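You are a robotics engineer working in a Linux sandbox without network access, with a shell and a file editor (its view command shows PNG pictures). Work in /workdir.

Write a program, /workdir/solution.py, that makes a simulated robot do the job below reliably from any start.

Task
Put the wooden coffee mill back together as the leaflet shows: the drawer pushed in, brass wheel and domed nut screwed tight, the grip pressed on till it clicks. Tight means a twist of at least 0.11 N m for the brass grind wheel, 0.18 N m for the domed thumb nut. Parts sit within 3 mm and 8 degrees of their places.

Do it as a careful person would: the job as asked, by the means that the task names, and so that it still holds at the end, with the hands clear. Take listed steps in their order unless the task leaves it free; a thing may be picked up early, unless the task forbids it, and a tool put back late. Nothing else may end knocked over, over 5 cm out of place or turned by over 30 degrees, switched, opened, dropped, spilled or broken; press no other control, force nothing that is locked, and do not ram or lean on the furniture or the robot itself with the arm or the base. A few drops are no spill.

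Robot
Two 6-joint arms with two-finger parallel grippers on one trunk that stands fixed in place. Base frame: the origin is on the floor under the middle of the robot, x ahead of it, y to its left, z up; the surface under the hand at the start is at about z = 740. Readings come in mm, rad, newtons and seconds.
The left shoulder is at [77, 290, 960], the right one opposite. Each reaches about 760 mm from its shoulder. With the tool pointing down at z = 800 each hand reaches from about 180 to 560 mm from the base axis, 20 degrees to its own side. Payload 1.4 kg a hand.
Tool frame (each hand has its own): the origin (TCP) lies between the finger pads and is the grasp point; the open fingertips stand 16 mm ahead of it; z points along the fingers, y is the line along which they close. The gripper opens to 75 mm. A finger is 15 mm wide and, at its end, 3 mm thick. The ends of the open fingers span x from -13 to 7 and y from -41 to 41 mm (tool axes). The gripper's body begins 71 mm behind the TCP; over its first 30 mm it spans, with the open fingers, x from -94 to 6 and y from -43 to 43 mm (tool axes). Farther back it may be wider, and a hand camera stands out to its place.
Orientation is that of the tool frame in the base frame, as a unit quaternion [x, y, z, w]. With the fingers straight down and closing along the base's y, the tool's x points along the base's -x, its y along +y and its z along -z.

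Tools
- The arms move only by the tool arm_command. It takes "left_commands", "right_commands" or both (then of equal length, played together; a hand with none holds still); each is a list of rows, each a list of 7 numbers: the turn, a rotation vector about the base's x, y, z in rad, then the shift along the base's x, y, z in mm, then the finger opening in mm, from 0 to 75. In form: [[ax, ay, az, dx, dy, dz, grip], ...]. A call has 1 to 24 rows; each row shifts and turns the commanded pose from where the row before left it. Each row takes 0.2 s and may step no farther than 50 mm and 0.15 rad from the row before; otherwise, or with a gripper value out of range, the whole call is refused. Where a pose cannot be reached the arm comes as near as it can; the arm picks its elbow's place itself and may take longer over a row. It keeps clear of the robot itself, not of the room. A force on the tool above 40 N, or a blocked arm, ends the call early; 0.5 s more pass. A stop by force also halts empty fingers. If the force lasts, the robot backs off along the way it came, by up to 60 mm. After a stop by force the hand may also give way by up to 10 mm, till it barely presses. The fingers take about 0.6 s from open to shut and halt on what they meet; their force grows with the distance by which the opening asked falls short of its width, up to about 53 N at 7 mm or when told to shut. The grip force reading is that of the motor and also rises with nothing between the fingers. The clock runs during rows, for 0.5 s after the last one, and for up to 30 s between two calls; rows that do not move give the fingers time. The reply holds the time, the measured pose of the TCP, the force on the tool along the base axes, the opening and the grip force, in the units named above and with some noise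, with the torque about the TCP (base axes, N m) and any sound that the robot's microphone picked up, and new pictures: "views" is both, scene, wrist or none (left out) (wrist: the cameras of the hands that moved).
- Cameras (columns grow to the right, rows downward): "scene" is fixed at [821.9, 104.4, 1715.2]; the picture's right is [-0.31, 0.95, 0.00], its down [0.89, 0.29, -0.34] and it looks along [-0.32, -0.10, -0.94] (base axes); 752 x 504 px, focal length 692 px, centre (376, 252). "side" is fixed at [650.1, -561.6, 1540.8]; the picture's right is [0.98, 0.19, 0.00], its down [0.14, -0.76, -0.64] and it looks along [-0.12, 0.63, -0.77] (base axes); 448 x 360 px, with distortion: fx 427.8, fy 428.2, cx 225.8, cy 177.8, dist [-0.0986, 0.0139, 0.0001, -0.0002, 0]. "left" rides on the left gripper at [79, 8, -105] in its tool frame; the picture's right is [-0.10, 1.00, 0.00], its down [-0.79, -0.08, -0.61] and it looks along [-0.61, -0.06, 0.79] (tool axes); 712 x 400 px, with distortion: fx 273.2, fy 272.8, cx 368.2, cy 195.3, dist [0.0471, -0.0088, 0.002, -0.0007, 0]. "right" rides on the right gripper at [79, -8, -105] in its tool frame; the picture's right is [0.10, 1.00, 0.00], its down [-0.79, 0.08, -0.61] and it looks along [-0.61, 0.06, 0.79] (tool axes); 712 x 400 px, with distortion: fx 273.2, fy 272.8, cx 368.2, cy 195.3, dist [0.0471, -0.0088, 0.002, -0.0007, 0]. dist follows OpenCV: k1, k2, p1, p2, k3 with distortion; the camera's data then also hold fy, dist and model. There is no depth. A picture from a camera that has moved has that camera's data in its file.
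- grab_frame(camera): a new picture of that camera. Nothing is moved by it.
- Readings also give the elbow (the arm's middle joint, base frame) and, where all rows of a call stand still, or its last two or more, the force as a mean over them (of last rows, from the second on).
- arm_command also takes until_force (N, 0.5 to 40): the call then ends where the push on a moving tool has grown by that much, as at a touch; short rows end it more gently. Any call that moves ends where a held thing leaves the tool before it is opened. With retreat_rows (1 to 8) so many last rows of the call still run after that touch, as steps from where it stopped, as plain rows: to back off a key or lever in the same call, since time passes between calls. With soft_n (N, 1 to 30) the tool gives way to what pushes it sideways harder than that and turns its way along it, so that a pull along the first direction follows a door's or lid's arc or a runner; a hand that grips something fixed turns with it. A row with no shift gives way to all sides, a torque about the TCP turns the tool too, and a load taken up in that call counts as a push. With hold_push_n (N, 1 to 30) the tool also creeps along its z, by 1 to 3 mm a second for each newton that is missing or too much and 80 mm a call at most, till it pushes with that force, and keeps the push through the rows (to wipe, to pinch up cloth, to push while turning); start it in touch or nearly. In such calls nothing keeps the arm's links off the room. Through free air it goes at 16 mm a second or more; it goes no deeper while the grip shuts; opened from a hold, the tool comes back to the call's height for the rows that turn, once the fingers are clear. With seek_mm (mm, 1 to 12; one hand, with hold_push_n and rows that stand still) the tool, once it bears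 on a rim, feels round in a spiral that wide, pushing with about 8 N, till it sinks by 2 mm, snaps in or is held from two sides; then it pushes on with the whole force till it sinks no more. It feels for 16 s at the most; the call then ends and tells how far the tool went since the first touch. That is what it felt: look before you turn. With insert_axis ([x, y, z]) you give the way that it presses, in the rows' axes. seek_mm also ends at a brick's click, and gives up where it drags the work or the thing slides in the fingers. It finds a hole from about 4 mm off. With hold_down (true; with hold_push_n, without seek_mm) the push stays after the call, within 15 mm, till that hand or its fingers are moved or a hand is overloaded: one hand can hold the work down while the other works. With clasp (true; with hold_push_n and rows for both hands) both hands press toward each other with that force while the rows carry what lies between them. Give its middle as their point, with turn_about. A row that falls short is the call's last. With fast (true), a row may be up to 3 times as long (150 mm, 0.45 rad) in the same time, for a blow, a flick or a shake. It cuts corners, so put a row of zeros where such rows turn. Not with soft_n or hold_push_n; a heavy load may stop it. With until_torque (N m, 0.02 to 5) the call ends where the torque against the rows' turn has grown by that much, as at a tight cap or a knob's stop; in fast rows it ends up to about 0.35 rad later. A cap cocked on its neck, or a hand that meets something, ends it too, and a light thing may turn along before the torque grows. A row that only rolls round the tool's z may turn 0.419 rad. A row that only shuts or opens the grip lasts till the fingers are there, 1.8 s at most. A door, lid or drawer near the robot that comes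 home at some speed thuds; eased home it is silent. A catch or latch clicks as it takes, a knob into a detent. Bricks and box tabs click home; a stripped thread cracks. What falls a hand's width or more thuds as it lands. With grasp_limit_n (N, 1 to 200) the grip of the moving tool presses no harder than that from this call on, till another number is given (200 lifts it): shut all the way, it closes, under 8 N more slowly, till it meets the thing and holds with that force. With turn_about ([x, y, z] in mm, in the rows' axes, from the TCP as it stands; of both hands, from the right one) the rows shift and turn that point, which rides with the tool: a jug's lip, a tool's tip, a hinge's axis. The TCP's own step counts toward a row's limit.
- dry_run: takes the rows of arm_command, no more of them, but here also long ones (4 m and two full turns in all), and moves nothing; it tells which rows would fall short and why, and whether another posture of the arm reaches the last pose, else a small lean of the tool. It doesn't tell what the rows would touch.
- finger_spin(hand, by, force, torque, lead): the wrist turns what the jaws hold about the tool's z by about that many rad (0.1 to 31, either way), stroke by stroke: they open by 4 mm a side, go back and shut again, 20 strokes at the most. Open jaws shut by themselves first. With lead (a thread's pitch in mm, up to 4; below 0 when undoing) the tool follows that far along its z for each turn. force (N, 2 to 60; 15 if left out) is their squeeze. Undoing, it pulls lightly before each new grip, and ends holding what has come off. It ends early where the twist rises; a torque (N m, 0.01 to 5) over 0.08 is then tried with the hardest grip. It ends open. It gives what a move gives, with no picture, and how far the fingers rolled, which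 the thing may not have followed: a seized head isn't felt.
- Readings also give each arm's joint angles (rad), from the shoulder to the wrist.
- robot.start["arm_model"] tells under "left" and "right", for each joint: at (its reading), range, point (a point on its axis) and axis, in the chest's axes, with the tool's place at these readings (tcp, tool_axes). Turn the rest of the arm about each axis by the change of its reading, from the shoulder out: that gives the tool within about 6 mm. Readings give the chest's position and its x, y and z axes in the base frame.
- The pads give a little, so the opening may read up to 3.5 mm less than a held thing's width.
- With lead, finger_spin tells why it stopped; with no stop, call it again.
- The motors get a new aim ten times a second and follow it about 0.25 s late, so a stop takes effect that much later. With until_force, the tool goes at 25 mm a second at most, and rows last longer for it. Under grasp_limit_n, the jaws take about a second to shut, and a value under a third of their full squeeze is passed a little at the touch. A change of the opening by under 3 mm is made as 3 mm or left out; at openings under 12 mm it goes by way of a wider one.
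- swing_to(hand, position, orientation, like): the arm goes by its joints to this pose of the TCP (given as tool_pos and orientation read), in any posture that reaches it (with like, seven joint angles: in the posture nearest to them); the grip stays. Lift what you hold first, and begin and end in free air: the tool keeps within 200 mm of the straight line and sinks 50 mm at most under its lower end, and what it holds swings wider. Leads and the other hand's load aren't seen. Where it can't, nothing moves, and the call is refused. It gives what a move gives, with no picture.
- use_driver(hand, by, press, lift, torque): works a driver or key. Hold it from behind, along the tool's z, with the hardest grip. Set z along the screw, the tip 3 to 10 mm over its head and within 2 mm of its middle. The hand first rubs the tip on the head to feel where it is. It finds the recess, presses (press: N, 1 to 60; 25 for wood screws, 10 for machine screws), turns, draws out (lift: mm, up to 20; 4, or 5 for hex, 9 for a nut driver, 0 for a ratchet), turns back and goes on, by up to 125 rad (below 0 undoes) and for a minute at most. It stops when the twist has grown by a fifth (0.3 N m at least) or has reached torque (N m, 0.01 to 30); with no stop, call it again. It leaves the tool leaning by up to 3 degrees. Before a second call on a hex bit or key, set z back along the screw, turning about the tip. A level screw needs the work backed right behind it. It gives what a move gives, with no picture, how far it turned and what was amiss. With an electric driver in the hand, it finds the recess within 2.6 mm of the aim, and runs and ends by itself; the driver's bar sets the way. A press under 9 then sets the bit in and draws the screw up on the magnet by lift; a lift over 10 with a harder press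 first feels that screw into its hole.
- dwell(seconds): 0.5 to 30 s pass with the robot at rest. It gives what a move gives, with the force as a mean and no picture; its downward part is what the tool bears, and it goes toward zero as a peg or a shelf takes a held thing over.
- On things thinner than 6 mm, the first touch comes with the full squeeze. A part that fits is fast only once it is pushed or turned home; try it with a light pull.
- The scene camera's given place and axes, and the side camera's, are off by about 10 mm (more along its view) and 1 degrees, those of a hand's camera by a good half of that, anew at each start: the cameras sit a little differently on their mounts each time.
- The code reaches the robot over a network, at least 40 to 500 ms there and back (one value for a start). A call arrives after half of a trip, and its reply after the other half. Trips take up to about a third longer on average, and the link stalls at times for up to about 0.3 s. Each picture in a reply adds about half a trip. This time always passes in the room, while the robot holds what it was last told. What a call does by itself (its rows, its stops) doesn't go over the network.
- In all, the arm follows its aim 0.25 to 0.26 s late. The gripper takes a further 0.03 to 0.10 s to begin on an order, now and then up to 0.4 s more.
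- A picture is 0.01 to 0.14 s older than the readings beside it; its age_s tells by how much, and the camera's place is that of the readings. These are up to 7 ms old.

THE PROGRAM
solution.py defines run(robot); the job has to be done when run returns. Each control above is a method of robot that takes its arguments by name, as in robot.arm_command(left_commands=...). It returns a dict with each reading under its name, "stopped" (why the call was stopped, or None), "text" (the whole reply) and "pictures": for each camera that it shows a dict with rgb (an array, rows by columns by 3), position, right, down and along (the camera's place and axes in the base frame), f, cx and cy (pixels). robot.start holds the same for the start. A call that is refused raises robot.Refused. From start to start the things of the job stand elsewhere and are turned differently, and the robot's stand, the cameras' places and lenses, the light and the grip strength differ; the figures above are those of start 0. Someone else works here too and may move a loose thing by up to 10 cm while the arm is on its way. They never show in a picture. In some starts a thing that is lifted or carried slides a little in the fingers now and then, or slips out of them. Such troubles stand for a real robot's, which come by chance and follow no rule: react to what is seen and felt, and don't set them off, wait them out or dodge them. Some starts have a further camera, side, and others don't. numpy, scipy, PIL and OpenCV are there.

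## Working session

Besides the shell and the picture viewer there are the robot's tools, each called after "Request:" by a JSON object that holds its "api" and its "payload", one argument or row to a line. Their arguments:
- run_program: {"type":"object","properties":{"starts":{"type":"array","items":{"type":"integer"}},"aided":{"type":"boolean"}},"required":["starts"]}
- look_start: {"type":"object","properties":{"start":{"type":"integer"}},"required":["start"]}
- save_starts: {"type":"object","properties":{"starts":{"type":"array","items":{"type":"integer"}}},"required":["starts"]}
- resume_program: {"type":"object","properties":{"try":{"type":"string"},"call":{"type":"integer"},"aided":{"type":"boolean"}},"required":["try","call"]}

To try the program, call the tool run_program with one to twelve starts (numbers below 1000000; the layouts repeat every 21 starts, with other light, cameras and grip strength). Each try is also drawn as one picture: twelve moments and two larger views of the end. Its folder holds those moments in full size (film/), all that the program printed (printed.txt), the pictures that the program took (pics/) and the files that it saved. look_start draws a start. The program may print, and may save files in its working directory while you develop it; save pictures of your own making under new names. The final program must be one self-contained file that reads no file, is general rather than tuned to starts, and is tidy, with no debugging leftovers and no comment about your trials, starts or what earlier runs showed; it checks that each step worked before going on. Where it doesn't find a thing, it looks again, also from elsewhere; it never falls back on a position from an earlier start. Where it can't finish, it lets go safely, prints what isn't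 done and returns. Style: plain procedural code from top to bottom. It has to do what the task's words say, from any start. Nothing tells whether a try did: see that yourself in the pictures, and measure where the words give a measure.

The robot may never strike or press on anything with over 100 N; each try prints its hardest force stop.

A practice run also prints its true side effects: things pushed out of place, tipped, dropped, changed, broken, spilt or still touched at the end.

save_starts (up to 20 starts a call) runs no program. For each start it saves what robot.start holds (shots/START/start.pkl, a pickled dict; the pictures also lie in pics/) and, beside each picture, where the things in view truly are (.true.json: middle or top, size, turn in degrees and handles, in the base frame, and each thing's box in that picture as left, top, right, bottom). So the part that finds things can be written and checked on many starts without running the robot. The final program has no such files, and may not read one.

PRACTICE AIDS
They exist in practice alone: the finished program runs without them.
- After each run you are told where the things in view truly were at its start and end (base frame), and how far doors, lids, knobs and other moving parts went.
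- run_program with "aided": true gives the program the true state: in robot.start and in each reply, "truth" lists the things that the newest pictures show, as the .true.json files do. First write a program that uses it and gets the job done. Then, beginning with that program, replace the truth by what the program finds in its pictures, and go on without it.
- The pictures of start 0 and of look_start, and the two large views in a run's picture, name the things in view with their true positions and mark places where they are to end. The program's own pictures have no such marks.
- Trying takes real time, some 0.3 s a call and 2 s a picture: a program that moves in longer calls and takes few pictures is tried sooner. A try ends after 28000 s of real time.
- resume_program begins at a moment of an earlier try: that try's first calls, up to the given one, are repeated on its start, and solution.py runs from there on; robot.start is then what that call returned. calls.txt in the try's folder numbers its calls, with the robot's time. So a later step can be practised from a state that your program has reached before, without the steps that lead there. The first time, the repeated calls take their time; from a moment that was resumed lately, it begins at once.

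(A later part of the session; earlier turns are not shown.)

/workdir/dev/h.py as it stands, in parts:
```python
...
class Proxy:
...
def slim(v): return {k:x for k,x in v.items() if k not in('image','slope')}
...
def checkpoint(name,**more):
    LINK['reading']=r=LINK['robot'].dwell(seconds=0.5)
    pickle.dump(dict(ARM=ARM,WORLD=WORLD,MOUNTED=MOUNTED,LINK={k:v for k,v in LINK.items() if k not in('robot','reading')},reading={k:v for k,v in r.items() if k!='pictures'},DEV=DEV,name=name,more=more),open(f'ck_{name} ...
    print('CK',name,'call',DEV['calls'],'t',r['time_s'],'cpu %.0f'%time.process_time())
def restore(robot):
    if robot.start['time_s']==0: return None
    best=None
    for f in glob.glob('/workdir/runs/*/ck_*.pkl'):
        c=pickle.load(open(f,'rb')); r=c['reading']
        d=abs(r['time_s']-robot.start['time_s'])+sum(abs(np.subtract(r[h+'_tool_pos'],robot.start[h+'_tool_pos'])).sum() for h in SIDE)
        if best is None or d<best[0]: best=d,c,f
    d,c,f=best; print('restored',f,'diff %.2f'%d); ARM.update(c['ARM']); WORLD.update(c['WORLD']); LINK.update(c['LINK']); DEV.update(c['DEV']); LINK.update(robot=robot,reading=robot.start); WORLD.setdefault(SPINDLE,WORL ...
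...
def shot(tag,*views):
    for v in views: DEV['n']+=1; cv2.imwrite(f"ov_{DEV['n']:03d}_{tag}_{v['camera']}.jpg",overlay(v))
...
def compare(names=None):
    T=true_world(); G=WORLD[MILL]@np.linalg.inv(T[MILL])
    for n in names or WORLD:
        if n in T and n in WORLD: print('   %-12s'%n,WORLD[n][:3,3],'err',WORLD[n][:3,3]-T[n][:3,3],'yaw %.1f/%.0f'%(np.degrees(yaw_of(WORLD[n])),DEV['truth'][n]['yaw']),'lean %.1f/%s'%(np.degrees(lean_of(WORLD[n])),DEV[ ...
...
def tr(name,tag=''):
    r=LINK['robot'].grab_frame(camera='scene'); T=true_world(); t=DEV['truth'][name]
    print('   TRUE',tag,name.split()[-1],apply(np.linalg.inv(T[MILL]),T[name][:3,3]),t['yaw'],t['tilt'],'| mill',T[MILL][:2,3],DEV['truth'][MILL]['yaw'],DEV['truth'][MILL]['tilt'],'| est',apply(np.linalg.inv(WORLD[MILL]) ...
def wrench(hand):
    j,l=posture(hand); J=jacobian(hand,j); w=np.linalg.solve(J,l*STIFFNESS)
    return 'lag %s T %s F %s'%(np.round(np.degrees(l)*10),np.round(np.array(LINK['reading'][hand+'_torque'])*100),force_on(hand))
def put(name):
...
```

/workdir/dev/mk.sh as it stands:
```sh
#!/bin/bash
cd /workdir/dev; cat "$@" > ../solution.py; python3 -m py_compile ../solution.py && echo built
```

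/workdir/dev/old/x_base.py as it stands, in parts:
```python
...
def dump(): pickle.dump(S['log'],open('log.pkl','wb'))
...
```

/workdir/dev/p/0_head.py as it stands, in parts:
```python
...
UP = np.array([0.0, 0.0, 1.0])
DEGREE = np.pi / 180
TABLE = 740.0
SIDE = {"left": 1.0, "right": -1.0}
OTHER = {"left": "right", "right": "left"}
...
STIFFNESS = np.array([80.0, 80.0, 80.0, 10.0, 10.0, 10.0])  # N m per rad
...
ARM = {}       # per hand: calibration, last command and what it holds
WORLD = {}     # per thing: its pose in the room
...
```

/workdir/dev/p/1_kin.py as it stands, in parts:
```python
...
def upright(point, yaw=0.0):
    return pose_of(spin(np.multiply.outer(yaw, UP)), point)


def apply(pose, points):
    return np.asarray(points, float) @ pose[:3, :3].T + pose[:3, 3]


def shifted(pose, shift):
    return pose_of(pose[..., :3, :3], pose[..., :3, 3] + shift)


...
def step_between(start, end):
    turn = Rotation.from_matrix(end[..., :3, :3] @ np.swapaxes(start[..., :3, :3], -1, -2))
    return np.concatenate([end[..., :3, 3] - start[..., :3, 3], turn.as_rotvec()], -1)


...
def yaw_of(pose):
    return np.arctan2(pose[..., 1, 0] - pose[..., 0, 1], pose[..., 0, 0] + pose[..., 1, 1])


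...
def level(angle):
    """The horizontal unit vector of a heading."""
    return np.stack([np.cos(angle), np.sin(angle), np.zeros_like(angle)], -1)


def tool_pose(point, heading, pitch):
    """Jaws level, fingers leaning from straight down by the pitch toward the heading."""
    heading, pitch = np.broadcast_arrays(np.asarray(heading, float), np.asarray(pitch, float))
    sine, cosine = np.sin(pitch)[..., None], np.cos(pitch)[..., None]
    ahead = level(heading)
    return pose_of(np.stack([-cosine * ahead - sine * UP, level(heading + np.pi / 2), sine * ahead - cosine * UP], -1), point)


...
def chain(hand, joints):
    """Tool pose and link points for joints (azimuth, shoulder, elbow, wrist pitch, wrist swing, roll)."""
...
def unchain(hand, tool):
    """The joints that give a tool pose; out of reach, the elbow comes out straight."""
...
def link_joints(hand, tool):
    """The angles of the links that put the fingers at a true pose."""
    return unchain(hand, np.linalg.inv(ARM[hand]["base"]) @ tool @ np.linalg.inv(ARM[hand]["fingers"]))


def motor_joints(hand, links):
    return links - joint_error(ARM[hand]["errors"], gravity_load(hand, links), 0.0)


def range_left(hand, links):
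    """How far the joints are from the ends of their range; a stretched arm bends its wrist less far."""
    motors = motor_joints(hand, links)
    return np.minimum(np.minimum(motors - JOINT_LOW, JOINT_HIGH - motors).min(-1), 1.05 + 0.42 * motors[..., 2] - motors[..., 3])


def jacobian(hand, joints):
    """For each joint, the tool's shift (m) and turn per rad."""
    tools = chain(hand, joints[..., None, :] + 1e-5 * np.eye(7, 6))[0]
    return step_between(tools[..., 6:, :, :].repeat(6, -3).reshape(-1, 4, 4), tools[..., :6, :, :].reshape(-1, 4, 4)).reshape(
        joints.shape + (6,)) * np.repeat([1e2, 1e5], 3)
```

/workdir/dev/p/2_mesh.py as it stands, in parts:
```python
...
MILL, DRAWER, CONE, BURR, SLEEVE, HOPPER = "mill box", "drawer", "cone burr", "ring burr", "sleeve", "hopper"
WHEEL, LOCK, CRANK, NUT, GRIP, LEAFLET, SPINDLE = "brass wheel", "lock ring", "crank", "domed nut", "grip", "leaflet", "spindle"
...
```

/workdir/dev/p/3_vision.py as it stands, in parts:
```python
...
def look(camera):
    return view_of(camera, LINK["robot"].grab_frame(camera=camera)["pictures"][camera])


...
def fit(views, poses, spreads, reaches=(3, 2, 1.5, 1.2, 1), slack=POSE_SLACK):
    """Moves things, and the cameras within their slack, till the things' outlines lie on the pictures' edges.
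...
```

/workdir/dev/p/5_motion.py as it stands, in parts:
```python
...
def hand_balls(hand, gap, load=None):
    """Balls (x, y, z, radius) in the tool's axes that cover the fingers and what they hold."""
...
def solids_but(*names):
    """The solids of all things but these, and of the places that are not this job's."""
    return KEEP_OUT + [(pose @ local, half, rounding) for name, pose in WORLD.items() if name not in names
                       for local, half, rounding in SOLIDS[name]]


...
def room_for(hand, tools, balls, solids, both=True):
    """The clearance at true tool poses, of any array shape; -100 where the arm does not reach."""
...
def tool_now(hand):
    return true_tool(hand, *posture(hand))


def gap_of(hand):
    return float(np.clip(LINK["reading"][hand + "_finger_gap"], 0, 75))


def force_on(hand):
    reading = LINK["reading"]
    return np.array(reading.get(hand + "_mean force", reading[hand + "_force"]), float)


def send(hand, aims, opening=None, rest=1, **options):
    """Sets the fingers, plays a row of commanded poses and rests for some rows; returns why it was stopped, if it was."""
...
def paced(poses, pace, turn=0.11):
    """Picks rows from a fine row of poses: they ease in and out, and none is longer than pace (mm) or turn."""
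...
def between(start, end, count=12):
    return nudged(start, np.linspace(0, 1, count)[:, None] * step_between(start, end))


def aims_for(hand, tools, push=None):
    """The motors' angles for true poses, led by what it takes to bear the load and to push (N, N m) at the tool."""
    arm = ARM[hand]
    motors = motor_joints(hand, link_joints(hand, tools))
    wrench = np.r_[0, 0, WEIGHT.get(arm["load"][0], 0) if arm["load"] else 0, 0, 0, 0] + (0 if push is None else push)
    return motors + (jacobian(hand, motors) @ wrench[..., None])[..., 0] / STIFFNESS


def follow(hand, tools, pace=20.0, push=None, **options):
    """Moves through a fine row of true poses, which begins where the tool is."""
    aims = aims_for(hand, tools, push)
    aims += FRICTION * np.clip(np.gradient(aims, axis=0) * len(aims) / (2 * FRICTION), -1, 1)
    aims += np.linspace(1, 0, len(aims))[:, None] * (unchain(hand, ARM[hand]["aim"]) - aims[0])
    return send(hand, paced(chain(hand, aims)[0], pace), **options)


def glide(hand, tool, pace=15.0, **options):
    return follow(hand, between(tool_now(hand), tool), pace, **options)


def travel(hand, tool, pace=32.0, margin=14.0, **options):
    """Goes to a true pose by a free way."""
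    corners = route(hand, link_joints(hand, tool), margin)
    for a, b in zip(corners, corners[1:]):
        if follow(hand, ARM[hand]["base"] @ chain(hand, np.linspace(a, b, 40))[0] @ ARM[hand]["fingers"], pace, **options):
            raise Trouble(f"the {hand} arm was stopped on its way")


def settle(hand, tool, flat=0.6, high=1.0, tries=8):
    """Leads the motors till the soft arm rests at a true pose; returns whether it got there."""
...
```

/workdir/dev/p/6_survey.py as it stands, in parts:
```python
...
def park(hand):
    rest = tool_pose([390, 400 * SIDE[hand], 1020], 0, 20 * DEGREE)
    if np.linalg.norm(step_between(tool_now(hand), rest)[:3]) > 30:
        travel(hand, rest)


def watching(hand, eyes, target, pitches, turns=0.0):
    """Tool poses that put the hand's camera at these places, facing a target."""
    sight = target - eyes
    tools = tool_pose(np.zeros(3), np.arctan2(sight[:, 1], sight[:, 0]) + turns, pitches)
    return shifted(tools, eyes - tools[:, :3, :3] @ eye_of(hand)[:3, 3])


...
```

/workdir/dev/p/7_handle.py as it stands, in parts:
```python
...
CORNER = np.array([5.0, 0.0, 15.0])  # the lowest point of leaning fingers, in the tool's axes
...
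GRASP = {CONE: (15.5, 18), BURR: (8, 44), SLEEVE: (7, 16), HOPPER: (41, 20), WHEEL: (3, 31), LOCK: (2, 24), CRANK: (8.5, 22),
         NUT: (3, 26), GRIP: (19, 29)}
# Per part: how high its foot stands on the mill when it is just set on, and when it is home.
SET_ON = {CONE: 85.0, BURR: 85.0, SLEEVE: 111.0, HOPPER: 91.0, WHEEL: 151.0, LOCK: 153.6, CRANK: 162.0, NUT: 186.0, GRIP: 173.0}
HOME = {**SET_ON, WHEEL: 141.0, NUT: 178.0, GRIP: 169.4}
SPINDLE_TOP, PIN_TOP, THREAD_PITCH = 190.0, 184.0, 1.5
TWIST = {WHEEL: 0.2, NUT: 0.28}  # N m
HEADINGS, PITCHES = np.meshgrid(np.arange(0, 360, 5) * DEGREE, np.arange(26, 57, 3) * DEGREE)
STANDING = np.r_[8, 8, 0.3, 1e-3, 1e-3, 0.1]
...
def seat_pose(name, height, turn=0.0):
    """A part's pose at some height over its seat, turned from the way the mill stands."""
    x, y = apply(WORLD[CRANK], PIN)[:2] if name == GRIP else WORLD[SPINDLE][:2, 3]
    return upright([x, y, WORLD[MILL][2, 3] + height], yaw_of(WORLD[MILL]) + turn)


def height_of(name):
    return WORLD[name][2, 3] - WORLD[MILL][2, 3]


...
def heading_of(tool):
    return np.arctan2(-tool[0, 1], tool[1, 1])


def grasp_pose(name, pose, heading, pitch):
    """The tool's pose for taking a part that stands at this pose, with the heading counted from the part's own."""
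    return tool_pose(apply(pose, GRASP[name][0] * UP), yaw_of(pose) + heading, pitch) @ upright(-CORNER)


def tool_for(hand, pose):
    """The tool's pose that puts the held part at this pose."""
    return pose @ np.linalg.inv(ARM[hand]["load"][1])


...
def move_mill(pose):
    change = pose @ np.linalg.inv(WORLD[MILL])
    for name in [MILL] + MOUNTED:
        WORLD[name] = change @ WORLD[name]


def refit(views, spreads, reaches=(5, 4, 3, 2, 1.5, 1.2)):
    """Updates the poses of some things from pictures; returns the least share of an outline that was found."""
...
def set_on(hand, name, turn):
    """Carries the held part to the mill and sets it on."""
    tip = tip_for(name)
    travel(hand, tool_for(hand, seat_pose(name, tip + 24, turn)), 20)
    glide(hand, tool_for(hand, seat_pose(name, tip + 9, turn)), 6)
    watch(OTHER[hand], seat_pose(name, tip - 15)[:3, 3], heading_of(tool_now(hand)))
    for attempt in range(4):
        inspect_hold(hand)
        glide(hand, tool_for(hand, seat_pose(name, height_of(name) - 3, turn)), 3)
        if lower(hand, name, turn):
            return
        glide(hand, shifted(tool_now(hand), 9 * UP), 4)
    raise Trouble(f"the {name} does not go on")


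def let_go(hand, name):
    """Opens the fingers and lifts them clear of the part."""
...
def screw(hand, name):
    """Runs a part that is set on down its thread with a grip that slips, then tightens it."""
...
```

Request:
{"api": "resume_program", "payload": {
  "try": "018_start1",
  "call": 243,
  "aided": true
}}

```text
start 1: the program ran to its end; ended at 921 s after 178 calls; force stops 0; side effects: moulin nut is still touched; picture: runs/027_start1/film.png
truly, at the start (base frame, mm): table mill box middle [524.0, -15.0, 835.0], turned 87.0 degrees; cone burr middle [518.0, -150.0, 753.0], turned 118.0 degrees; ring burr middle [438.0, -157.0, 750.0], turned 74.0 degrees; white sleeve middle [528.0, -219.0, 751.0], turned 88.0 degrees; green hopper middle [437.0, -252.0, 764.0], turned 90.0 degrees; red lock ring middle [446.0, 145.0, 744.0], turned 80.0 degrees; black crank middle [547.0, 153.0, 751.0], turned 66.0 degrees; grounds tray middle [655.0, -159.0, 759.0], turned 21.0 degrees; brass grind wheel middle [458.0, 93.0, 746.0], turned 105.0 degrees; domed thumb nut middle [679.0, 117.0, 751.0], turned 68.0 degrees; wooden crank grip middle [734.0, 121.0, 759.0], turned 99.0 degrees; leaflet middle [261.0, -620.0, 873.0], turned 90.0 degrees; blue clock rim middle [490.0, -415.0, 749.0], turned 90.0 degrees; deck board middle [380.0, 730.0, 747.0], turned 180.0 degrees; tide clock case middle [515.0, -620.0, 760.0], turned 90.0 degrees
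truly, at the end (base frame, mm): table mill box middle [524.0, -15.0, 835.0], turned 87.0 degrees; cone burr middle [524.0, -15.0, 838.0], turned 143.0 degrees; ring burr middle [525.0, -15.0, 835.0], turned 101.0 degrees; white sleeve middle [524.0, -15.0, 862.0], turned 139.0 degrees; green hopper middle [525.0, -15.0, 855.0], turned 88.0 degrees; red lock ring middle [525.0, -15.0, 897.0], turned 46.0 degrees; black crank middle [525.0, 23.0, 910.0], turned 88.0 degrees; grounds tray middle [655.0, -159.0, 759.0], turned 21.0 degrees; brass grind wheel middle [524.0, -15.0, 887.0], turned 161.0 degrees; domed thumb nut middle [524.0, -15.0, 934.0], turned 90.0 degrees; wooden crank grip middle [734.0, 121.0, 759.0], turned 99.0 degrees; leaflet middle [269.0, 2.0, 873.0], turned 88.0 degrees; blue clock rim middle [490.0, -415.0, 749.0], turned 90.0 degrees; red clock hand middle [633.0, -393.0, 746.0], turned 160.0 degrees; clock cell middle [644.0, -485.0, 755.0], turned 90.0 degrees; cell cradle middle [645.0, -485.0, 747.0], turned 90.0 degrees
.0 0 | mill [524. -15.] 87.0 0 | est [  2.1   0.  149.6]
   strokes [ 38.   17.5 -87.5]
   twist -19.9 lag [  1.  12. -16.   8. -12.   5.] T [-2.  2.  5.] F [-0.9  0.5 -0.9]
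   twist -19.6 lag [  0.  14. -21.  13. -12.   6.] T [  0. -10.   2.] F [-4.   1.   0.3]
   twist -19.9 lag [  1.  17. -25.  16.  -7.   7.] T [ 4. 17.  7.] F [-0.4  1.  -0.4]
   twist -20.2 lag [ -1.   8. -13.   2.  -9.   1.] T [ -4. -20.   6.] F [-3.8  1.5 -0.2]
   twist -19.9 lag [  2.   9. -17.   9. -13.   5.] T [ -4. -19.   5.] F [-1.3  0.2  0.2]
   [326] STOP stopped in row 17 (left hand): the torque grew by the amount asked; the commanded pose is now the measured one
   twist -15.2 lag [0. 0. 0. 0. 0. 0.] T [  9.  10. -15.] F [ 2.2 -1.   1.3]
   TRUE tight 20 wheel [ -0.   0. 141.] 162.0 0 | mill [524. -15.] 87.0 0 | est [  2.1   0.  149.6]
   TRUE  hopper [ 0.1 -1.  91. ] 88.0 0 | mill [524. -15.] 87.0 0 | est [-0. -0. 91.]
CK wheel call 331 t 753.0 cpu 3
lock ring left heading -41 pitch 41 cpu 3
   shut [1.1 0.  0.6] 0.0
EMPTY
MOVED lock ring
lock ring left heading -11 pitch 41 cpu 3
   shut [ 1.6 -0.2  0.4] 22.2
   hold lock ring 0.93 [-0.3  0.4  1.1] off axis [ -0.7   0.3 200. ] lean 0.3 tip [0.7 1.  0. ]
    192 [-0.4  0.5 -1.1]    184 [-0.3  0.4 -0.6]    174 [-0.7  0.6 -1. ]    164 [-0.8  0.9 -1.1]    154 [ 0.7  0.3 -0.7]    152 [ 0.3 -0.7  2.1]
   TRUE  ring [  0.1  -1.  153. ] 47.0 0 | mill [524. -15.] 87.0 0 | est [  0.3  -1.  153.7]
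   TRUE  ring [  0.1  -1.  153. ] 47.0 0 | mill [524. -15.] 87.0 0 | est [  1.   -0.7 153.6]
CK lock call 366 t 818.4 cpu 4
crank left heading -39 pitch 41 cpu 4
   shut [ 1.8 -0.1  1.4] 19.2
   hold crank 0.54 [ 0.3  0.1 -0.5] off axis [  1.7   1.1 197. ] lean 0.9 tip [1.3 1.8 0.1]
    184 [ 4.1 -1.8  6.7]
   hold crank 0.72 [ 0.9 -0.7  0.2] off axis [  6.8  -2.  199.1] lean 1.5 tip [1.7 2.6 0.1]
    192 [ 0.7 -0.8  2. ]    184 [-0.6 -1.1 -1.7]    174 [-1.1 -0.8 -0. ]    164 [-0.4 -0.5 -0.4]    160 [-0.2 -0.7  1.8]
   TRUE  crank [  0.1  -1.  161. ] 90.0 1 | mill [524. -15.] 87.0 0 | est [  2.   -1.5 161.8]
   TRUE  crank [  0.   -0.3 156. ] 89.0 4 | mill [524. -15.] 87.0 0 | est [  2.6  -1.6 162. ]
CK crank call 397 t 875.8 cpu 5
domed nut left heading -19 pitch 41 cpu 5
   shut [-0.6  0.5 -1.3] 24.9
   hold domed nut 0.87 [-0.4  1.3 -0.9] off axis [ -0.    2.  197.5] lean 1.1 tip [0.8 1.5 0.1]
    184 [ 0.4  0.4 -0.3]
   TRUE  nut [ -0.   0. 183.] 90.0 0 | mill [524. -15.] 87.0 0 | est [  1.9  -1.1 183.7]
CK nut_on call 421 t 921.3 cpu 6
```

```bash
cd /workdir; cut -c1-210 runs/027_start1/printed.txt | head -20
```

```text
restored /workdir/runs/018_start1/ck_hopper.pkl diff 0.40
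brass wheel left heading -54 pitch 41 cpu 1
   shut [-0.7 -0.3 -0.6] 30.6
   hold brass wheel 0.74 [-1.4 -0.4  0.6] off axis [ -2.3   0.  198.9] lean 1.3 tip [0.5 0.  0.1]
    192 [-1.6 -0.7 -1.7]    184 [-1.8 -0.1 -1.7]    174 [-1.7  0.2 -2.6]    164 [-1.1  0.2 -0.3]    154 [-1.7  1.  -0.1]    149 [-0.8  0.1  3.4]
   TRUE  wheel [ -1.   -0.1 152. ] 161.0 1 | mill [524. -15.] 87.0 0 | est [  0.1   0.3 152.4]
   TRUE first wheel [ -0.   0. 149.] 99.0 0 | mill [524. -15.] 87.0 0 | est [  2.1   0.  149.6]
   strokes [ 38.   17.5 -87.5]
   twist -19.9 lag [  1.  12. -16.   8. -12.   5.] T [-2.  2.  5.] F [-0.9  0.5 -0.9]
   twist -19.6 lag [  0.  14. -21.  13. -12.   6.] T [  0. -10.   2.] F [-4.   1.   0.3]
   twist -19.9 lag [  1.  17. -25.  16.  -7.   7.] T [ 4. 17.  7.] F [-0.4  1.  -0.4]
   twist -20.2 lag [ -1.   8. -13.   2.  -9.   1.] T [ -4. -20.   6.] F [-3.8  1.5 -0.2]
   twist -19.9 lag [  2.   9. -17.   9. -13.   5.] T [ -4. -19.   5.] F [-1.3  0.2  0.2]
   [326] STOP stopped in row 17 (left hand): the torque grew by the amount asked; the commanded pose is now the measured one
   twist -15.2 lag [0. 0. 0. 0. 0. 0.] T [  9.  10. -15.] F [ 2.2 -1.   1.3]
   TRUE tight 20 wheel [ -0.   0. 141.] 162.0 0 | mill [524. -15.] 87.0 0 | est [  2.1   0.  149.6]
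   TRUE  hopper [ 0.1 -1.  91. ] 88.0 0 | mill [524. -15.] 87.0 0 | est [-0. -0. 91.]
CK wheel call 331 t 753.0 cpu 3
lock ring left heading -41 pitch 41 cpu 3
   shut [1.1 0.  0.6] 0.0
```

```bash
cd /workdir/dev; python3 - <<'EOF'
s=open('p/7_handle.py').read()
s=s.replace("LOCK: 153.6, CRANK: 162.0, NUT: 186.0","LOCK: 153.4, CRANK: 161.5, NUT: 183.0").replace("NUT: 178.0, GRIP: 169.4","NUT: 177.5, GRIP: 169.0").replace("190.0, 184.0, 1.5","190.0, 183.5, 1.5")
s=s.replace('''        glide(hand, tool_for(hand, seat_pose(name, height_of(name) - 3, turn)), 3)
''','''        settle(hand, tool_for(hand, seat_pose(name, tip + 7, turn)), 1.0, 2.0, 3)
''')
open('p/7_handle.py','w').write(s)
EOF
cat > e12.py <<'EOF'
def run(robot):
    robot=Proxy(robot); done=restore(robot); hand='left'
    screw(hand,NUT); let_go(hand,NUT); tr(CRANK); tr(NUT); tr(LOCK); checkpoint('nut')
    hand,turn=put(GRIP); checkpoint('grip_on',turn=turn,hand=hand)
EOF
./mk.sh p/*.py h.py e12.py
```

```text
built
```

Request:
{"api": "resume_program", "payload": {
  "try": "027_start1",
  "call": 421,
  "aided": true
}}

```text
start 1: the program ran to its end; ended at 1322 s after 134 calls; force stops 0; side effects: moulin grip is still touched; picture: runs/028_start1/film.png
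truly, at the start (base frame, mm): table mill box middle [524.0, -15.0, 835.0], turned 87.0 degrees; cone burr middle [518.0, -150.0, 753.0], turned 118.0 degrees; ring burr middle [438.0, -157.0, 750.0], turned 74.0 degrees; white sleeve middle [528.0, -219.0, 751.0], turned 88.0 degrees; green hopper middle [437.0, -252.0, 764.0], turned 90.0 degrees; red lock ring middle [446.0, 145.0, 744.0], turned 80.0 degrees; black crank middle [547.0, 153.0, 751.0], turned 66.0 degrees; grounds tray middle [655.0, -159.0, 759.0], turned 21.0 degrees; brass grind wheel middle [458.0, 93.0, 746.0], turned 105.0 degrees; domed thumb nut middle [679.0, 117.0, 751.0], turned 68.0 degrees; wooden crank grip middle [734.0, 121.0, 759.0], turned 99.0 degrees; leaflet middle [261.0, -620.0, 873.0], turned 90.0 degrees; blue clock rim middle [490.0, -415.0, 749.0], turned 90.0 degrees; deck board middle [380.0, 730.0, 747.0], turned 180.0 degrees; tide clock case middle [515.0, -620.0, 760.0], turned 90.0 degrees
truly, at the end (base frame, mm): table mill box middle [524.0, -15.0, 835.0], turned 87.0 degrees; ring burr middle [524.0, -15.0, 835.0], turned 101.0 degrees; white sleeve middle [524.0, -15.0, 862.0], turned 140.0 degrees; green hopper middle [525.0, -15.0, 855.0], turned 88.0 degrees; red lock ring middle [524.0, -15.0, 897.0], turned 44.0 degrees; black crank middle [529.0, 23.0, 912.0], turned 82.0 degrees; grounds tray middle [655.0, -159.0, 759.0], turned 21.0 degrees; brass grind wheel middle [524.0, -15.0, 887.0], turned 161.0 degrees; domed thumb nut middle [524.0, -15.0, 928.0], turned 61.0 degrees; wooden crank grip middle [535.0, 62.0, 929.0], turned 87.0 degrees; leaflet middle [269.0, 2.0, 873.0], turned 88.0 degrees
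.] T [  2. -10.   0.] F [-1.6 -0.9  0.1]
   TRUE 12 nut [ -0.   0. 179.] 131.0 0 | mill [524. -15.] 87.0 0 | est [  1.8  -0.2 183. ]
   twist -20.0 lag [  1.   6. -11.   9.  -5.   6.] T [-2.  7.  2.] F [ 0.2  0.1 -0.2]
   TRUE 13 nut [ -0.   0. 179.] 26.0 0 | mill [524. -15.] 87.0 0 | est [  1.8  -0.2 183. ]
   twist -20.0 lag [ 2.  3. -8.  5. -9.  2.] T [-2. -5. -2.] F [-1.2  0.1  0.6]
   TRUE 14 nut [ -0.   0. 178.] -74.0 0 | mill [524. -15.] 87.0 0 | est [  1.8  -0.2 183. ]
   twist -19.4 lag [  2.   8. -19.  16.  -9.  11.] T [-4. 17.  4.] F [ 1.2 -0.9  0. ]
   TRUE 15 nut [ -0.   0. 178.] -175.0 0 | mill [524. -15.] 87.0 0 | est [  1.8  -0.2 183. ]
   twist -19.2 lag [  2.  11. -24.  19. -10.  13.] T [3. 3. 1.] F [-0.3 -0.3  0. ]
   TRUE 16 nut [ -0.   0. 178.] 81.0 0 | mill [524. -15.] 87.0 0 | est [  1.8  -0.2 183. ]
   twist -19.5 lag [  3.   4. -12.  10. -12.   7.] T [-6. -7.  1.] F [-1.6  0.7 -0.1]
   TRUE 17 nut [ -0.   0. 178.] -20.0 0 | mill [524. -15.] 87.0 0 | est [  1.8  -0.2 183. ]
   twist -19.9 lag [  1.   3. -10.   7.  -6.   4.] T [ 9. 12.  2.] F [ 2.1 -1.7 -0.1]
   TRUE 18 nut [ -0.   0. 177.] -126.0 0 | mill [524. -15.] 87.0 0 | est [  1.8  -0.2 183. ]
   twist -19.6 lag [  2.  10. -21.  17.  -7.   8.] T [ 0. 15. -2.] F [-0.5 -0.4  0.1]
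   TRUE 19 nut [ -0.   0. 177.] 137.0 0 | mill [524. -15.] 87.0 0 | est [  1.8  -0.2 183. ]
   twist -20.0 lag [ 2.  4. -7.  4. -9. 11.] T [ 4. -1.  6.] F [-1.5  0.4 -0.2]
   TRUE 20 nut [ -0.   0. 177.] 78.0 0 | mill [524. -15.] 87.0 0 | est [  1.8  -0.2 183. ]
   [523] STOP stopped in row 18 (left hand): the torque grew by the amount asked; the commanded pose is now the measured one
   twist -16.3 lag [0. 0. 0. 0. 0. 0.] T [ 2. -9.  4.] F [ 0.4 -0.1  0.5]
   TRUE tight 21 nut [ -0.   0. 177.] 61.0 0 | mill [524. -15.] 87.0 0 | est [  1.8  -0.2 183. ]
   TRUE  crank [  0.4   0.3 161. ] 82.0 0 | mill [524. -15.] 87.0 0 | est [  2.6  -1.6 162. ]
   TRUE  nut [ -0.   0. 177.] 61.0 0 | mill [524. -15.] 87.0 0 | est [  1.4  -0.8 177.5]
   TRUE  ring [ -0.   0. 153.] 44.0 0 | mill [524. -15.] 87.0 0 | est [  1.   -0.7 153.6]
CK nut call 530 t 1278.1 cpu 2
grip left heading -16 pitch 53 cpu 2
   shut [ 0.8 -0.4  1.9] 27.0
   hold grip 0.77 [ 0.5 -0.5  0.4] off axis [ -6.1   2.1 189.8] lean 0.3 tip [0.8 1.5 0.1]
    185 [-1.5  0.1 -2.1]    178 [-0.2  0.8 -0.5]    171 [-0.4 -0.7  0.5]
   TRUE  grip [ 77.5  -7.  171. ] 87.0 1 | mill [524. -15.] 87.0 0 | est [ 78.   -6.9 171.5]
CK grip_on call 555 t 1321.8 cpu 2
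```

```bash
cd /workdir; cut -c1-110 runs/028_start1/printed.txt | head -20
```

```text
restored /workdir/runs/027_start1/ck_nut_on.pkl diff 0.70
   TRUE first nut [ -0.   0. 183.] 25.0 0 | mill [524. -15.] 87.0 0 | est [  1.8  -0.2 183. ]
   strokes [ 44.   17.5 -87.5]
   TRUE 0 nut [ -0.   0. 182.] -77.0 0 | mill [524. -15.] 87.0 0 | est [  1.8  -0.2 183. ]
   TRUE 1 nut [ -0.   0. 182.] 178.0 0 | mill [524. -15.] 87.0 0 | est [  1.8  -0.2 183. ]
   TRUE 2 nut [ -0.   0. 182.] 76.0 0 | mill [524. -15.] 87.0 0 | est [  1.8  -0.2 183. ]
   TRUE 3 nut [ -0.   0. 182.] -28.0 0 | mill [524. -15.] 87.0 0 | est [  1.8  -0.2 183. ]
   TRUE 4 nut [ -0.   0. 181.] -133.0 0 | mill [524. -15.] 87.0 0 | est [  1.8  -0.2 183. ]
   twist -19.9 lag [  2.   8. -13.  10.  -8.   6.] T [-6. -5.  5.] F [-1.8  0.6 -0.8]
   TRUE 5 nut [ -0.   0. 181.] 125.0 0 | mill [524. -15.] 87.0 0 | est [  1.8  -0.2 183. ]
   twist -19.6 lag [  1.  13. -28.  23.  -6.   8.] T [12. 18.  3.] F [-0.5 -1.1  0. ]
   TRUE 6 nut [ -0.   0. 181.] 21.0 0 | mill [524. -15.] 87.0 0 | est [  1.8  -0.2 183. ]
   twist -19.8 lag [  2.   6. -13.   8.  -8.   3.] T [ 3.  3. -1.] F [-1.2 -0.2  0.1]
   TRUE 7 nut [ -0.   0. 180.] -79.0 0 | mill [524. -15.] 87.0 0 | est [  1.8  -0.2 183. ]
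   twist -19.9 lag [ 1.  4. -9.  5. -8.  3.] T [10.  9.  1.] F [-1.4  0.2  1.2]
   TRUE 8 nut [ -0.   0. 180.] 176.0 0 | mill [524. -15.] 87.0 0 | est [  1.8  -0.2 183. ]
   twist -20.1 lag [  2.   7. -12.   9.  -4.   3.] T [-3. -4. -3.] F [-1.2  0.8 -0.6]
   TRUE 9 nut [ -0.   0. 180.] 77.0 0 | mill [524. -15.] 87.0 0 | est [  1.8  -0.2 183. ]
   twist -19.6 lag [  2.  10. -20.  17.  -8.   9.] T [16. 11.  2.] F [-0.3  0.  -0.1]
   TRUE 10 nut [ -0.   0. 180.] -25.0 0 | mill [524. -15.] 87.0 0 | est [  1.8  -0.2 183. ]
```

```bash
cd /workdir/dev; cat > e14.py <<'EOF'
def run(robot):
    robot=Proxy(robot); done=restore(robot); hand='left'
    glide(hand,shifted(tool_now(hand),-4*UP),3); tr(GRIP)
    let_go(hand,GRIP); tr(GRIP); park('right')
    top=seat_pose(GRIP,HOME[GRIP]+37.2+2)[:3,3]
    H,P=np.meshgrid(np.radians(np.arange(-90,91,5)),np.radians(np.arange(10,46,2)))
    tools=tool_pose(top,H,P)@upright(-CORNER); links=link_joints(hand,tools)
    room=room_for(hand,tools,hand_balls(hand,0),solids_but(GRIP))
    motors=motor_joints(hand,links); pushed=motors+(jacobian(hand,motors)@np.r_[0,0,-30,0,0,0])/STIFFNESS
    merit=np.minimum(room,15)+100*np.minimum(np.minimum(range_left(hand,links),range_left(hand,pushed)),0.25)-40*P-30*links[...,4]**2
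    k=np.unravel_index(merit.argmax(),merit.shape); tool=tools[k]; print(np.degrees([H[k],P[k]]),room[k],motors[k]*100,pushed[k]*100)
    travel(hand,shifted(tool,25*UP),opening=0,grasp_limit_n=10); glide(hand,shifted(tool,5*UP),5); settle(hand,shifted(tool,4*UP),0.8,1.5,3)
    glide(hand,tool,3)
    for F in (2,4,6,9,12,15,18,22,26,30):
        a=aims_for(hand,tool,np.r_[0,0,-F,0,0,0])
        send(hand,paced(chain(hand,np.linspace(unchain(hand,ARM[hand]['aim']),a,12))[0],6),rest=2)
        d=step_between(tool,tool_now(hand)); print(F,d[:3],np.degrees(d[3:]),force_on(hand)); tr(GRIP)
    a=aims_for(hand,tool); send(hand,paced(chain(hand,np.linspace(unchain(hand,ARM[hand]['aim']),a,12))[0],15),rest=2)
    glide(hand,shifted(tool,25*UP)); tr(GRIP); tr(CRANK)
EOF
./mk.sh p/*.py h.py e14.py
```

```text
built
```

Request:
{"api": "resume_program", "payload": {
  "try": "028_start1",
  "call": 555,
  "aided": true
}}

```text
start 1: the program ran to its end; ended at 1373 s after 35 calls; force stops 0; side effects: none; picture: runs/029_start1/film.png
truly, at the start (base frame, mm): table mill box middle [524.0, -15.0, 835.0], turned 87.0 degrees; cone burr middle [518.0, -150.0, 753.0], turned 118.0 degrees; ring burr middle [438.0, -157.0, 750.0], turned 74.0 degrees; white sleeve middle [528.0, -219.0, 751.0], turned 88.0 degrees; green hopper middle [437.0, -252.0, 764.0], turned 90.0 degrees; red lock ring middle [446.0, 145.0, 744.0], turned 80.0 degrees; black crank middle [547.0, 153.0, 751.0], turned 66.0 degrees; grounds tray middle [655.0, -159.0, 759.0], turned 21.0 degrees; brass grind wheel middle [458.0, 93.0, 746.0], turned 105.0 degrees; domed thumb nut middle [679.0, 117.0, 751.0], turned 68.0 degrees; wooden crank grip middle [734.0, 121.0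, 759.0], turned 99.0 degrees; leaflet middle [261.0, -620.0, 873.0], turned 90.0 degrees; blue clock rim middle [490.0, -415.0, 749.0], turned 90.0 degrees; deck board middle [380.0, 730.0, 747.0], turned 180.0 degrees; tide clock case middle [515.0, -620.0, 760.0], turned 90.0 degrees
truly, at the end (base frame, mm): table mill box middle [524.0, -15.0, 835.0], turned 87.0 degrees; cone burr middle [524.0, -15.0, 838.0], turned 143.0 degrees; ring burr middle [524.0, -15.0, 835.0], turned 101.0 degrees; white sleeve middle [524.0, -15.0, 862.0], turned 140.0 degrees; green hopper middle [525.0, -15.0, 855.0], turned 88.0 degrees; red lock ring middle [524.0, -15.0, 897.0], turned 44.0 degrees; black crank middle [529.0, 23.0, 912.0], turned 82.0 degrees; grounds tray middle [655.0, -159.0, 759.0], turned 21.0 degrees; brass grind wheel middle [524.0, -15.0, 887.0], turned 161.0 degrees; domed thumb nut middle [524.0, -15.0, 928.0], turned 61.0 degrees; wooden crank grip middle [534.0, 62.0, 927.0], turned 87.0 degrees; blue clock rim middle [490.0, -415.0, 749.0], turned 90.0 degrees; leaflet middle [269.0, 2.0, 873.0], turned 88.0 degrees; leaflet middle [261.0, -620.0, 873.0], turned 90.0 degrees; red clock hand middle [633.0, -393.0, 746.0], turned 160.0 degrees; tide clock case middle [515.0, -620.0, 760.0], turned 90.0 degrees
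restored /workdir/runs/028_start1/ck_grip_on.pkl diff 0.60
   TRUE  grip [ 77.5  -7.  170. ] 87.0 1 | mill [524. -15.] 87.0 0 | est [ 78.3  -7.4 171.1]
   TRUE  grip [ 77.5  -7.  170. ] 87.0 0 | mill [524. -15.] 87.0 0 | est [ 78.3  -7.4 171.1]
[-25.  30.] 23.65464760996659 [-46.7  72.7  93.3  94.6   0.8   0.9] [-46.7  91.8 105.9 120.    0.4   0.7]
2 [0.5 1.  0.1] [ 0.  -0.3  0.2] [-1.3  0.6  1.1]
   TRUE  grip [ 78.4  -5.9 170. ] 87.0 1 | mill [524. -15.] 87.0 0 | est [ 78.3  -7.4 171.1]
4 [ 0.6  0.5 -0.4] [-0.  -0.1  0.2] [-0.3  0.1  3.5]
   TRUE  grip [ 77.4  -6.  170. ] 87.0 0 | mill [524. -15.] 87.0 0 | est [ 78.3  -7.4 171.1]
6 [ 0.7  0.3 -1.2] [-0.2 -0.1  0.1] [ 1.3 -0.6  6.5]
   TRUE  grip [ 77.4  -6.  170. ] 87.0 0 | mill [524. -15.] 87.0 0 | est [ 78.3  -7.4 171.1]
9 [ 0.2  0.7 -1.9] [0.1 0.1 0.2] [-0.7 -0.   8.1]
   TRUE  grip [ 77.4  -6.  170. ] 87.0 0 | mill [524. -15.] 87.0 0 | est [ 78.3  -7.4 171.1]
12 [-0.5  0.3 -2.9] [-0.   0.   0.2] [-0.1 -0.2 11.3]
   TRUE  grip [ 78.4  -5.9 170. ] 87.0 0 | mill [524. -15.] 87.0 0 | est [ 78.3  -7.4 171.1]
15 [-1.4  0.6 -4.2] [0.4 0.5 0.2] [-0.5 -0.1 13.7]
   TRUE  grip [ 78.4  -5.9 170. ] 87.0 0 | mill [524. -15.] 87.0 0 | est [ 78.3  -7.4 171.1]
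   [579] {'heard': 'snap'}
18 [-1.5  1.1 -6.1] [0.2 0.5 0.2] [ 0.4 -0.1 16.7]
   TRUE  grip [ 77.4  -6.  169. ] 87.0 0 | mill [524. -15.] 87.0 0 | est [ 78.3  -7.4 171.1]
22 [-2.8  1.3 -8.8] [0.5 1.1 0.3] [ 0.5  0.2 19.8]
   TRUE  grip [ 77.4  -6.  169. ] 87.0 0 | mill [524. -15.] 87.0 0 | est [ 78.3  -7.4 171.1]
26 [ -3.3   1.3 -10.1] [0.7 1.3 0.2] [-0.1 -0.4 23.3]
   TRUE  grip [ 77.4  -6.  169. ] 87.0 0 | mill [524. -15.] 87.0 0 | est [ 78.3  -7.4 171.1]
30 [ -2.7   3.3 -15.9] [0.9 2.  0.4] [-0.2 -0.2 25.6]
   TRUE  grip [ 77.4  -6.  169. ] 87.0 0 | mill [524. -15.] 87.0 0 | est [ 78.3  -7.4 171.1]
   TRUE  grip [ 77.4  -6.  169. ] 87.0 0 | mill [524. -15.] 87.0 0 | est [ 78.3  -7.4 171.1]
   TRUE  crank [  0.4   0.3 161. ] 82.0 0 | mill [524. -15.] 87.0 0 | est [  1.6   0.  161.8]
```

```bash
cd /workdir; cut -c1-150 runs/029_start1/printed.txt | head -12
```

```text
restored /workdir/runs/028_start1/ck_grip_on.pkl diff 0.60
   TRUE  grip [ 77.5  -7.  170. ] 87.0 1 | mill [524. -15.] 87.0 0 | est [ 78.3  -7.4 171.1]
   TRUE  grip [ 77.5  -7.  170. ] 87.0 0 | mill [524. -15.] 87.0 0 | est [ 78.3  -7.4 171.1]
[-25.  30.] 23.65464760996659 [-46.7  72.7  93.3  94.6   0.8   0.9] [-46.7  91.8 105.9 120.    0.4   0.7]
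2 [0.5 1.  0.1] [ 0.  -0.3  0.2] [-1.3  0.6  1.1]
   TRUE  grip [ 78.4  -5.9 170. ] 87.0 1 | mill [524. -15.] 87.0 0 | est [ 78.3  -7.4 171.1]
4 [ 0.6  0.5 -0.4] [-0.  -0.1  0.2] [-0.3  0.1  3.5]
   TRUE  grip [ 77.4  -6.  170. ] 87.0 0 | mill [524. -15.] 87.0 0 | est [ 78.3  -7.4 171.1]
6 [ 0.7  0.3 -1.2] [-0.2 -0.1  0.1] [ 1.3 -0.6  6.5]
   TRUE  grip [ 77.4  -6.  170. ] 87.0 0 | mill [524. -15.] 87.0 0 | est [ 78.3  -7.4 171.1]
9 [ 0.2  0.7 -1.9] [0.1 0.1 0.2] [-0.7 -0.   8.1]
   TRUE  grip [ 77.4  -6.  170. ] 87.0 0 | mill [524. -15.] 87.0 0 | est [ 78.3  -7.4 171.1]
```

```bash
cd /workdir/dev; cat lay3.py | head -60; cat > e15.py <<'EOF'
GRASP[MILL]=(86.5,57)
def shift_mill(goal):
    best=None
    for hand in SIDE:
        balls, solids = hand_balls(hand, 72), solids_but(MILL,SPINDLE)
        tools=[grasp_pose(MILL,pose,HEADINGS,PITCHES) for pose in (WORLD[MILL],goal)]
        room=np.min([room_for(hand,shifted(t,l*UP),balls,solids,False) for t in tools for l in (0,30)],axis=0)
        links=link_joints(hand,tools[0])**2+link_joints(hand,tools[1])**2
        merit=np.minimum(room,25)-8*(links[...,4]+links[...,5])-60*abs(PITCHES-47*DEGREE)-1000*(PITCHES<46*DEGREE)
        k=np.unravel_index(merit.argmax(),merit.shape)
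        if best is None or merit[k]>best[0]: best=merit[k],hand,tools[0][k],tools[1][k]
    _,hand,a,b=best; print(hand,np.degrees(heading_of(a)),np.degrees(heading_of(b)))
    park(OTHER[hand]); travel(hand,shifted(a,25*UP-45*level(heading_of(a))),opening=75); glide(hand,shifted(a,12*UP)); glide(hand,a,3); settle(hand,a,1,0.8,4)
    send(hand,[],0,rest=2,grasp_limit_n=200); print('shut',gap_of(hand)); tr(MILL)
    hold=np.linalg.inv(tool_now(hand))@WORLD[MILL]; b=goal@np.linalg.inv(hold)
    follow(hand,between(tool_now(hand),b),5,push=np.r_[2*UP,0,0,0])
    move_mill(tool_now(hand)@hold); d=step_between(goal,WORLD[MILL]); print(d[:3],np.degrees(d[3:]),wrench(hand)); tr(MILL)
    follow(hand,between(tool_now(hand),tool_now(hand)),5,opening=75); tr(MILL)
    T=tool_now(hand); glide(hand,shifted(T,12*UP),5);glide(hand,shifted(T,30*UP-45*level(heading_of(T))))
    move_mill(upright([*WORLD[MILL][:2,3],TABLE],yaw_of(WORLD[MILL])))
    v=look(hand); print(refit([v],{MILL:STANDING},(9,7,5,3,2,1.5))); shot('mill',v); compare([MILL]); park(hand)
def run(robot):
    robot=Proxy(robot); done=restore(robot)
    shift_mill(upright([500,0,TABLE],50*DEGREE))
    checkpoint('turned')
    hand='right'; target=apply(WORLD[MILL],[0,-52,30]); random=np.random.default_rng(0)
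    eyes=random.uniform([500,-330,800],[700,-60,900],(3000,3)); sight=target-eyes
    tools=watching(hand,eyes,target,np.arctan2(np.hypot(*sight.T[:2]),-sight[:,2])-random.uniform(15,36,3000)*DEGREE)
    ok=room_for(hand,tools,hand_balls(hand,75),solids_but())>15
    facing=(sight@WORLD[MILL][:3,1])/np.linalg.norm(sight,axis=1)**1.7
    for k in np.argsort(-facing*ok)[[0,6,15]]:
        travel(hand,tools[k],opening=75,rest=2); v=look(hand); poses,q,c=fit([v],{MILL:WORLD[MILL]},{MILL:STANDING}); shot('slot',v)
        pickle.dump((slim(v),poses[MILL],c[0]),open('slot%d.pkl'%k,'wb'))
EOF
./mk.sh p/*.py h.py e15.py
```

```text
from lay import *
JOINT_LOW[2]=0.36
for i,n in [(0,NUT),(2,NUT),(9,NUT),(11,NUT),(12,NUT),(13,NUT),(14,NUT),(15,NUT),(18,NUT),(13,GRIP),(14,GRIP)]:
    setup(i); c=WORLD[n][:3,3]; z,w={NUT:(9,26),GRIP:(26,29)}[n]
    for h in SIDE:
        d=c-ARM_ROOT*[1,SIDE[h],1]; az=np.arctan2(d[1],d[0]); out=f'{i} {n[-4:]} {c[:2]} {h[0]} rad {np.hypot(*d[:2]):.0f} az {np.degrees(az):.0f} lfy {WORLD[LEAFLET][1,3]:.0f}'
        if np.hypot(*d[:2])>730: continue
        H,P,Z=np.meshgrid(az+np.radians(np.arange(-60,61,3)),np.radians(np.arange(30,65,2)),[-4,0,3])
        T=tool_pose(c+(z+Z[...,None])*UP,H,P)@upright([1,0,-14])
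        for lab,skip in (('all',[k for k in WORLD if k not in(MILL,LEAFLET)]),('noleaf',[k for k in WORLD if k!=MILL]),('nomill',[k for k in WORLD if k!=LEAFLET])):
            room=room_for(h,T,hand_balls(h,w+12),solids_but(*skip),False); k=np.unravel_index(room.argmax(),room.shape); out+=' | %s %.0f (%.0f,%.0f)'%(lab,room[k],np.degrees(H[k]),np.degrees(P[k]))
        H,P,Rl=np.meshgrid(az+np.radians(np.arange(-60,61,5)),np.radians(np.arange(30,75,4)),np.radians(np.arange(-130,131,13)))
        for ext in (0,20,35):
            T=tool_pose(c+[0,0,6]+level(az)*ext,H,P)@upright([0,0,0],Rl)@upright([0,0,-15])
            room=room_for(h,T,hand_balls(h,0),solids_but(*[k for k in WORLD if k not in(MILL,LEAFLET)]),False); k=np.unravel_index(room.argmax(),room.shape); out+=' | +%d %.0f (%.0f,%.0f,%.0f)'%(ext,room[k],np.degrees(H[k]),np.degrees(P[k]),np.degrees(Rl[k]))
        print(out)
built
```

Request:
{"api": "resume_program", "payload": {
  "try": "010_start1",
  "call": 76,
  "aided": true
}}

```text
start 1: the program ran to its end; ended at 186 s after 23 calls; force stops 0; side effects: none; picture: runs/030_start1/film.png
truly, at the start (base frame, mm): table mill box middle [524.0, -15.0, 835.0], turned 87.0 degrees; cone burr middle [518.0, -150.0, 753.0], turned 118.0 degrees; ring burr middle [438.0, -157.0, 750.0], turned 74.0 degrees; white sleeve middle [528.0, -219.0, 751.0], turned 88.0 degrees; green hopper middle [437.0, -252.0, 764.0], turned 90.0 degrees; red lock ring middle [446.0, 145.0, 744.0], turned 80.0 degrees; black crank middle [547.0, 153.0, 751.0], turned 66.0 degrees; grounds tray middle [655.0, -159.0, 759.0], turned 21.0 degrees; brass grind wheel middle [458.0, 93.0, 746.0], turned 105.0 degrees; domed thumb nut middle [679.0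, 117.0, 751.0], turned 68.0 degrees; wooden crank grip middle [734.0, 121.0, 759.0], turned 99.0 degrees; leaflet middle [261.0, -620.0, 873.0], turned 90.0 degrees; blue clock rim middle [490.0, -415.0, 749.0], turned 90.0 degrees; deck board middle [380.0, 730.0, 747.0], turned 180.0 degrees; tide clock case middle [515.0, -620.0, 760.0], turned 90.0 degrees
truly, at the end (base frame, mm): table mill box middle [505.0, -3.0, 835.0], turned 51.0 degrees; cone burr middle [518.0, -150.0, 753.0], turned 118.0 degrees; ring burr middle [438.0, -157.0, 750.0], turned 74.0 degrees; white sleeve middle [528.0, -219.0, 751.0], turned 88.0 degrees; green hopper middle [437.0, -252.0, 764.0], turned 90.0 degrees; red lock ring middle [446.0, 145.0, 744.0], turned 80.0 degrees; black crank middle [547.0, 153.0, 751.0], turned 66.0 degrees; grounds tray middle [655.0, -159.0, 759.0], turned 21.0 degrees; brass grind wheel middle [458.0, 93.0, 746.0], turned 105.0 degrees; domed thumb nut middle [679.0, 117.0, 751.0], turned 68.0 degrees; wooden crank grip middle [734.0, 121.0, 759.0], turned 99.0 degrees; red clock hand middle [633.0, -393.0, 746.0], turned 160.0 degrees; leaflet middle [269.0, 2.0, 873.0], turned 88.0 degrees; blue clock rim middle [490.0, -415.0, 749.0], turned 90.0 degrees; clock cell middle [644.0, -485.0, 755.0], turned 90.0 degrees; cell cradle middle [645.0, -485.0, 747.0], turned 90.0 degrees
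restored /workdir/runs/010_start1/ck_cal.pkl diff 0.80
left -17.426377258179414 -55.0
shut 56.4
   TRUE  box [-0.  0.  0.] 87.0 0 | mill [524. -15.] 87.0 0 | est [-0.  0. -0.]
[ 4.6 -3.8  0.1] [-0.7 -0.4  1.6] lag [  3. -11.  -7.   1. -15.  18.] T [-7.  8. 15.] F [ 2.3 -2.6 -3.1]
   TRUE  box [0. 0. 0.] 51.0 0 | mill [505.  -3.] 51.0 0 | est [ 0. -0.  0.]
   TRUE  box [0. 0. 0.] 51.0 0 | mill [505.  -3.] 51.0 0 | est [ 0. -0.  0.]
0.8354838709677419
   mill box     [504.8  -2.7 740. ] err [-0.2  0.3 -0. ] yaw 51.1/51 lean 0.0/0
CK turned call 93 t 175.5 cpu 1
```

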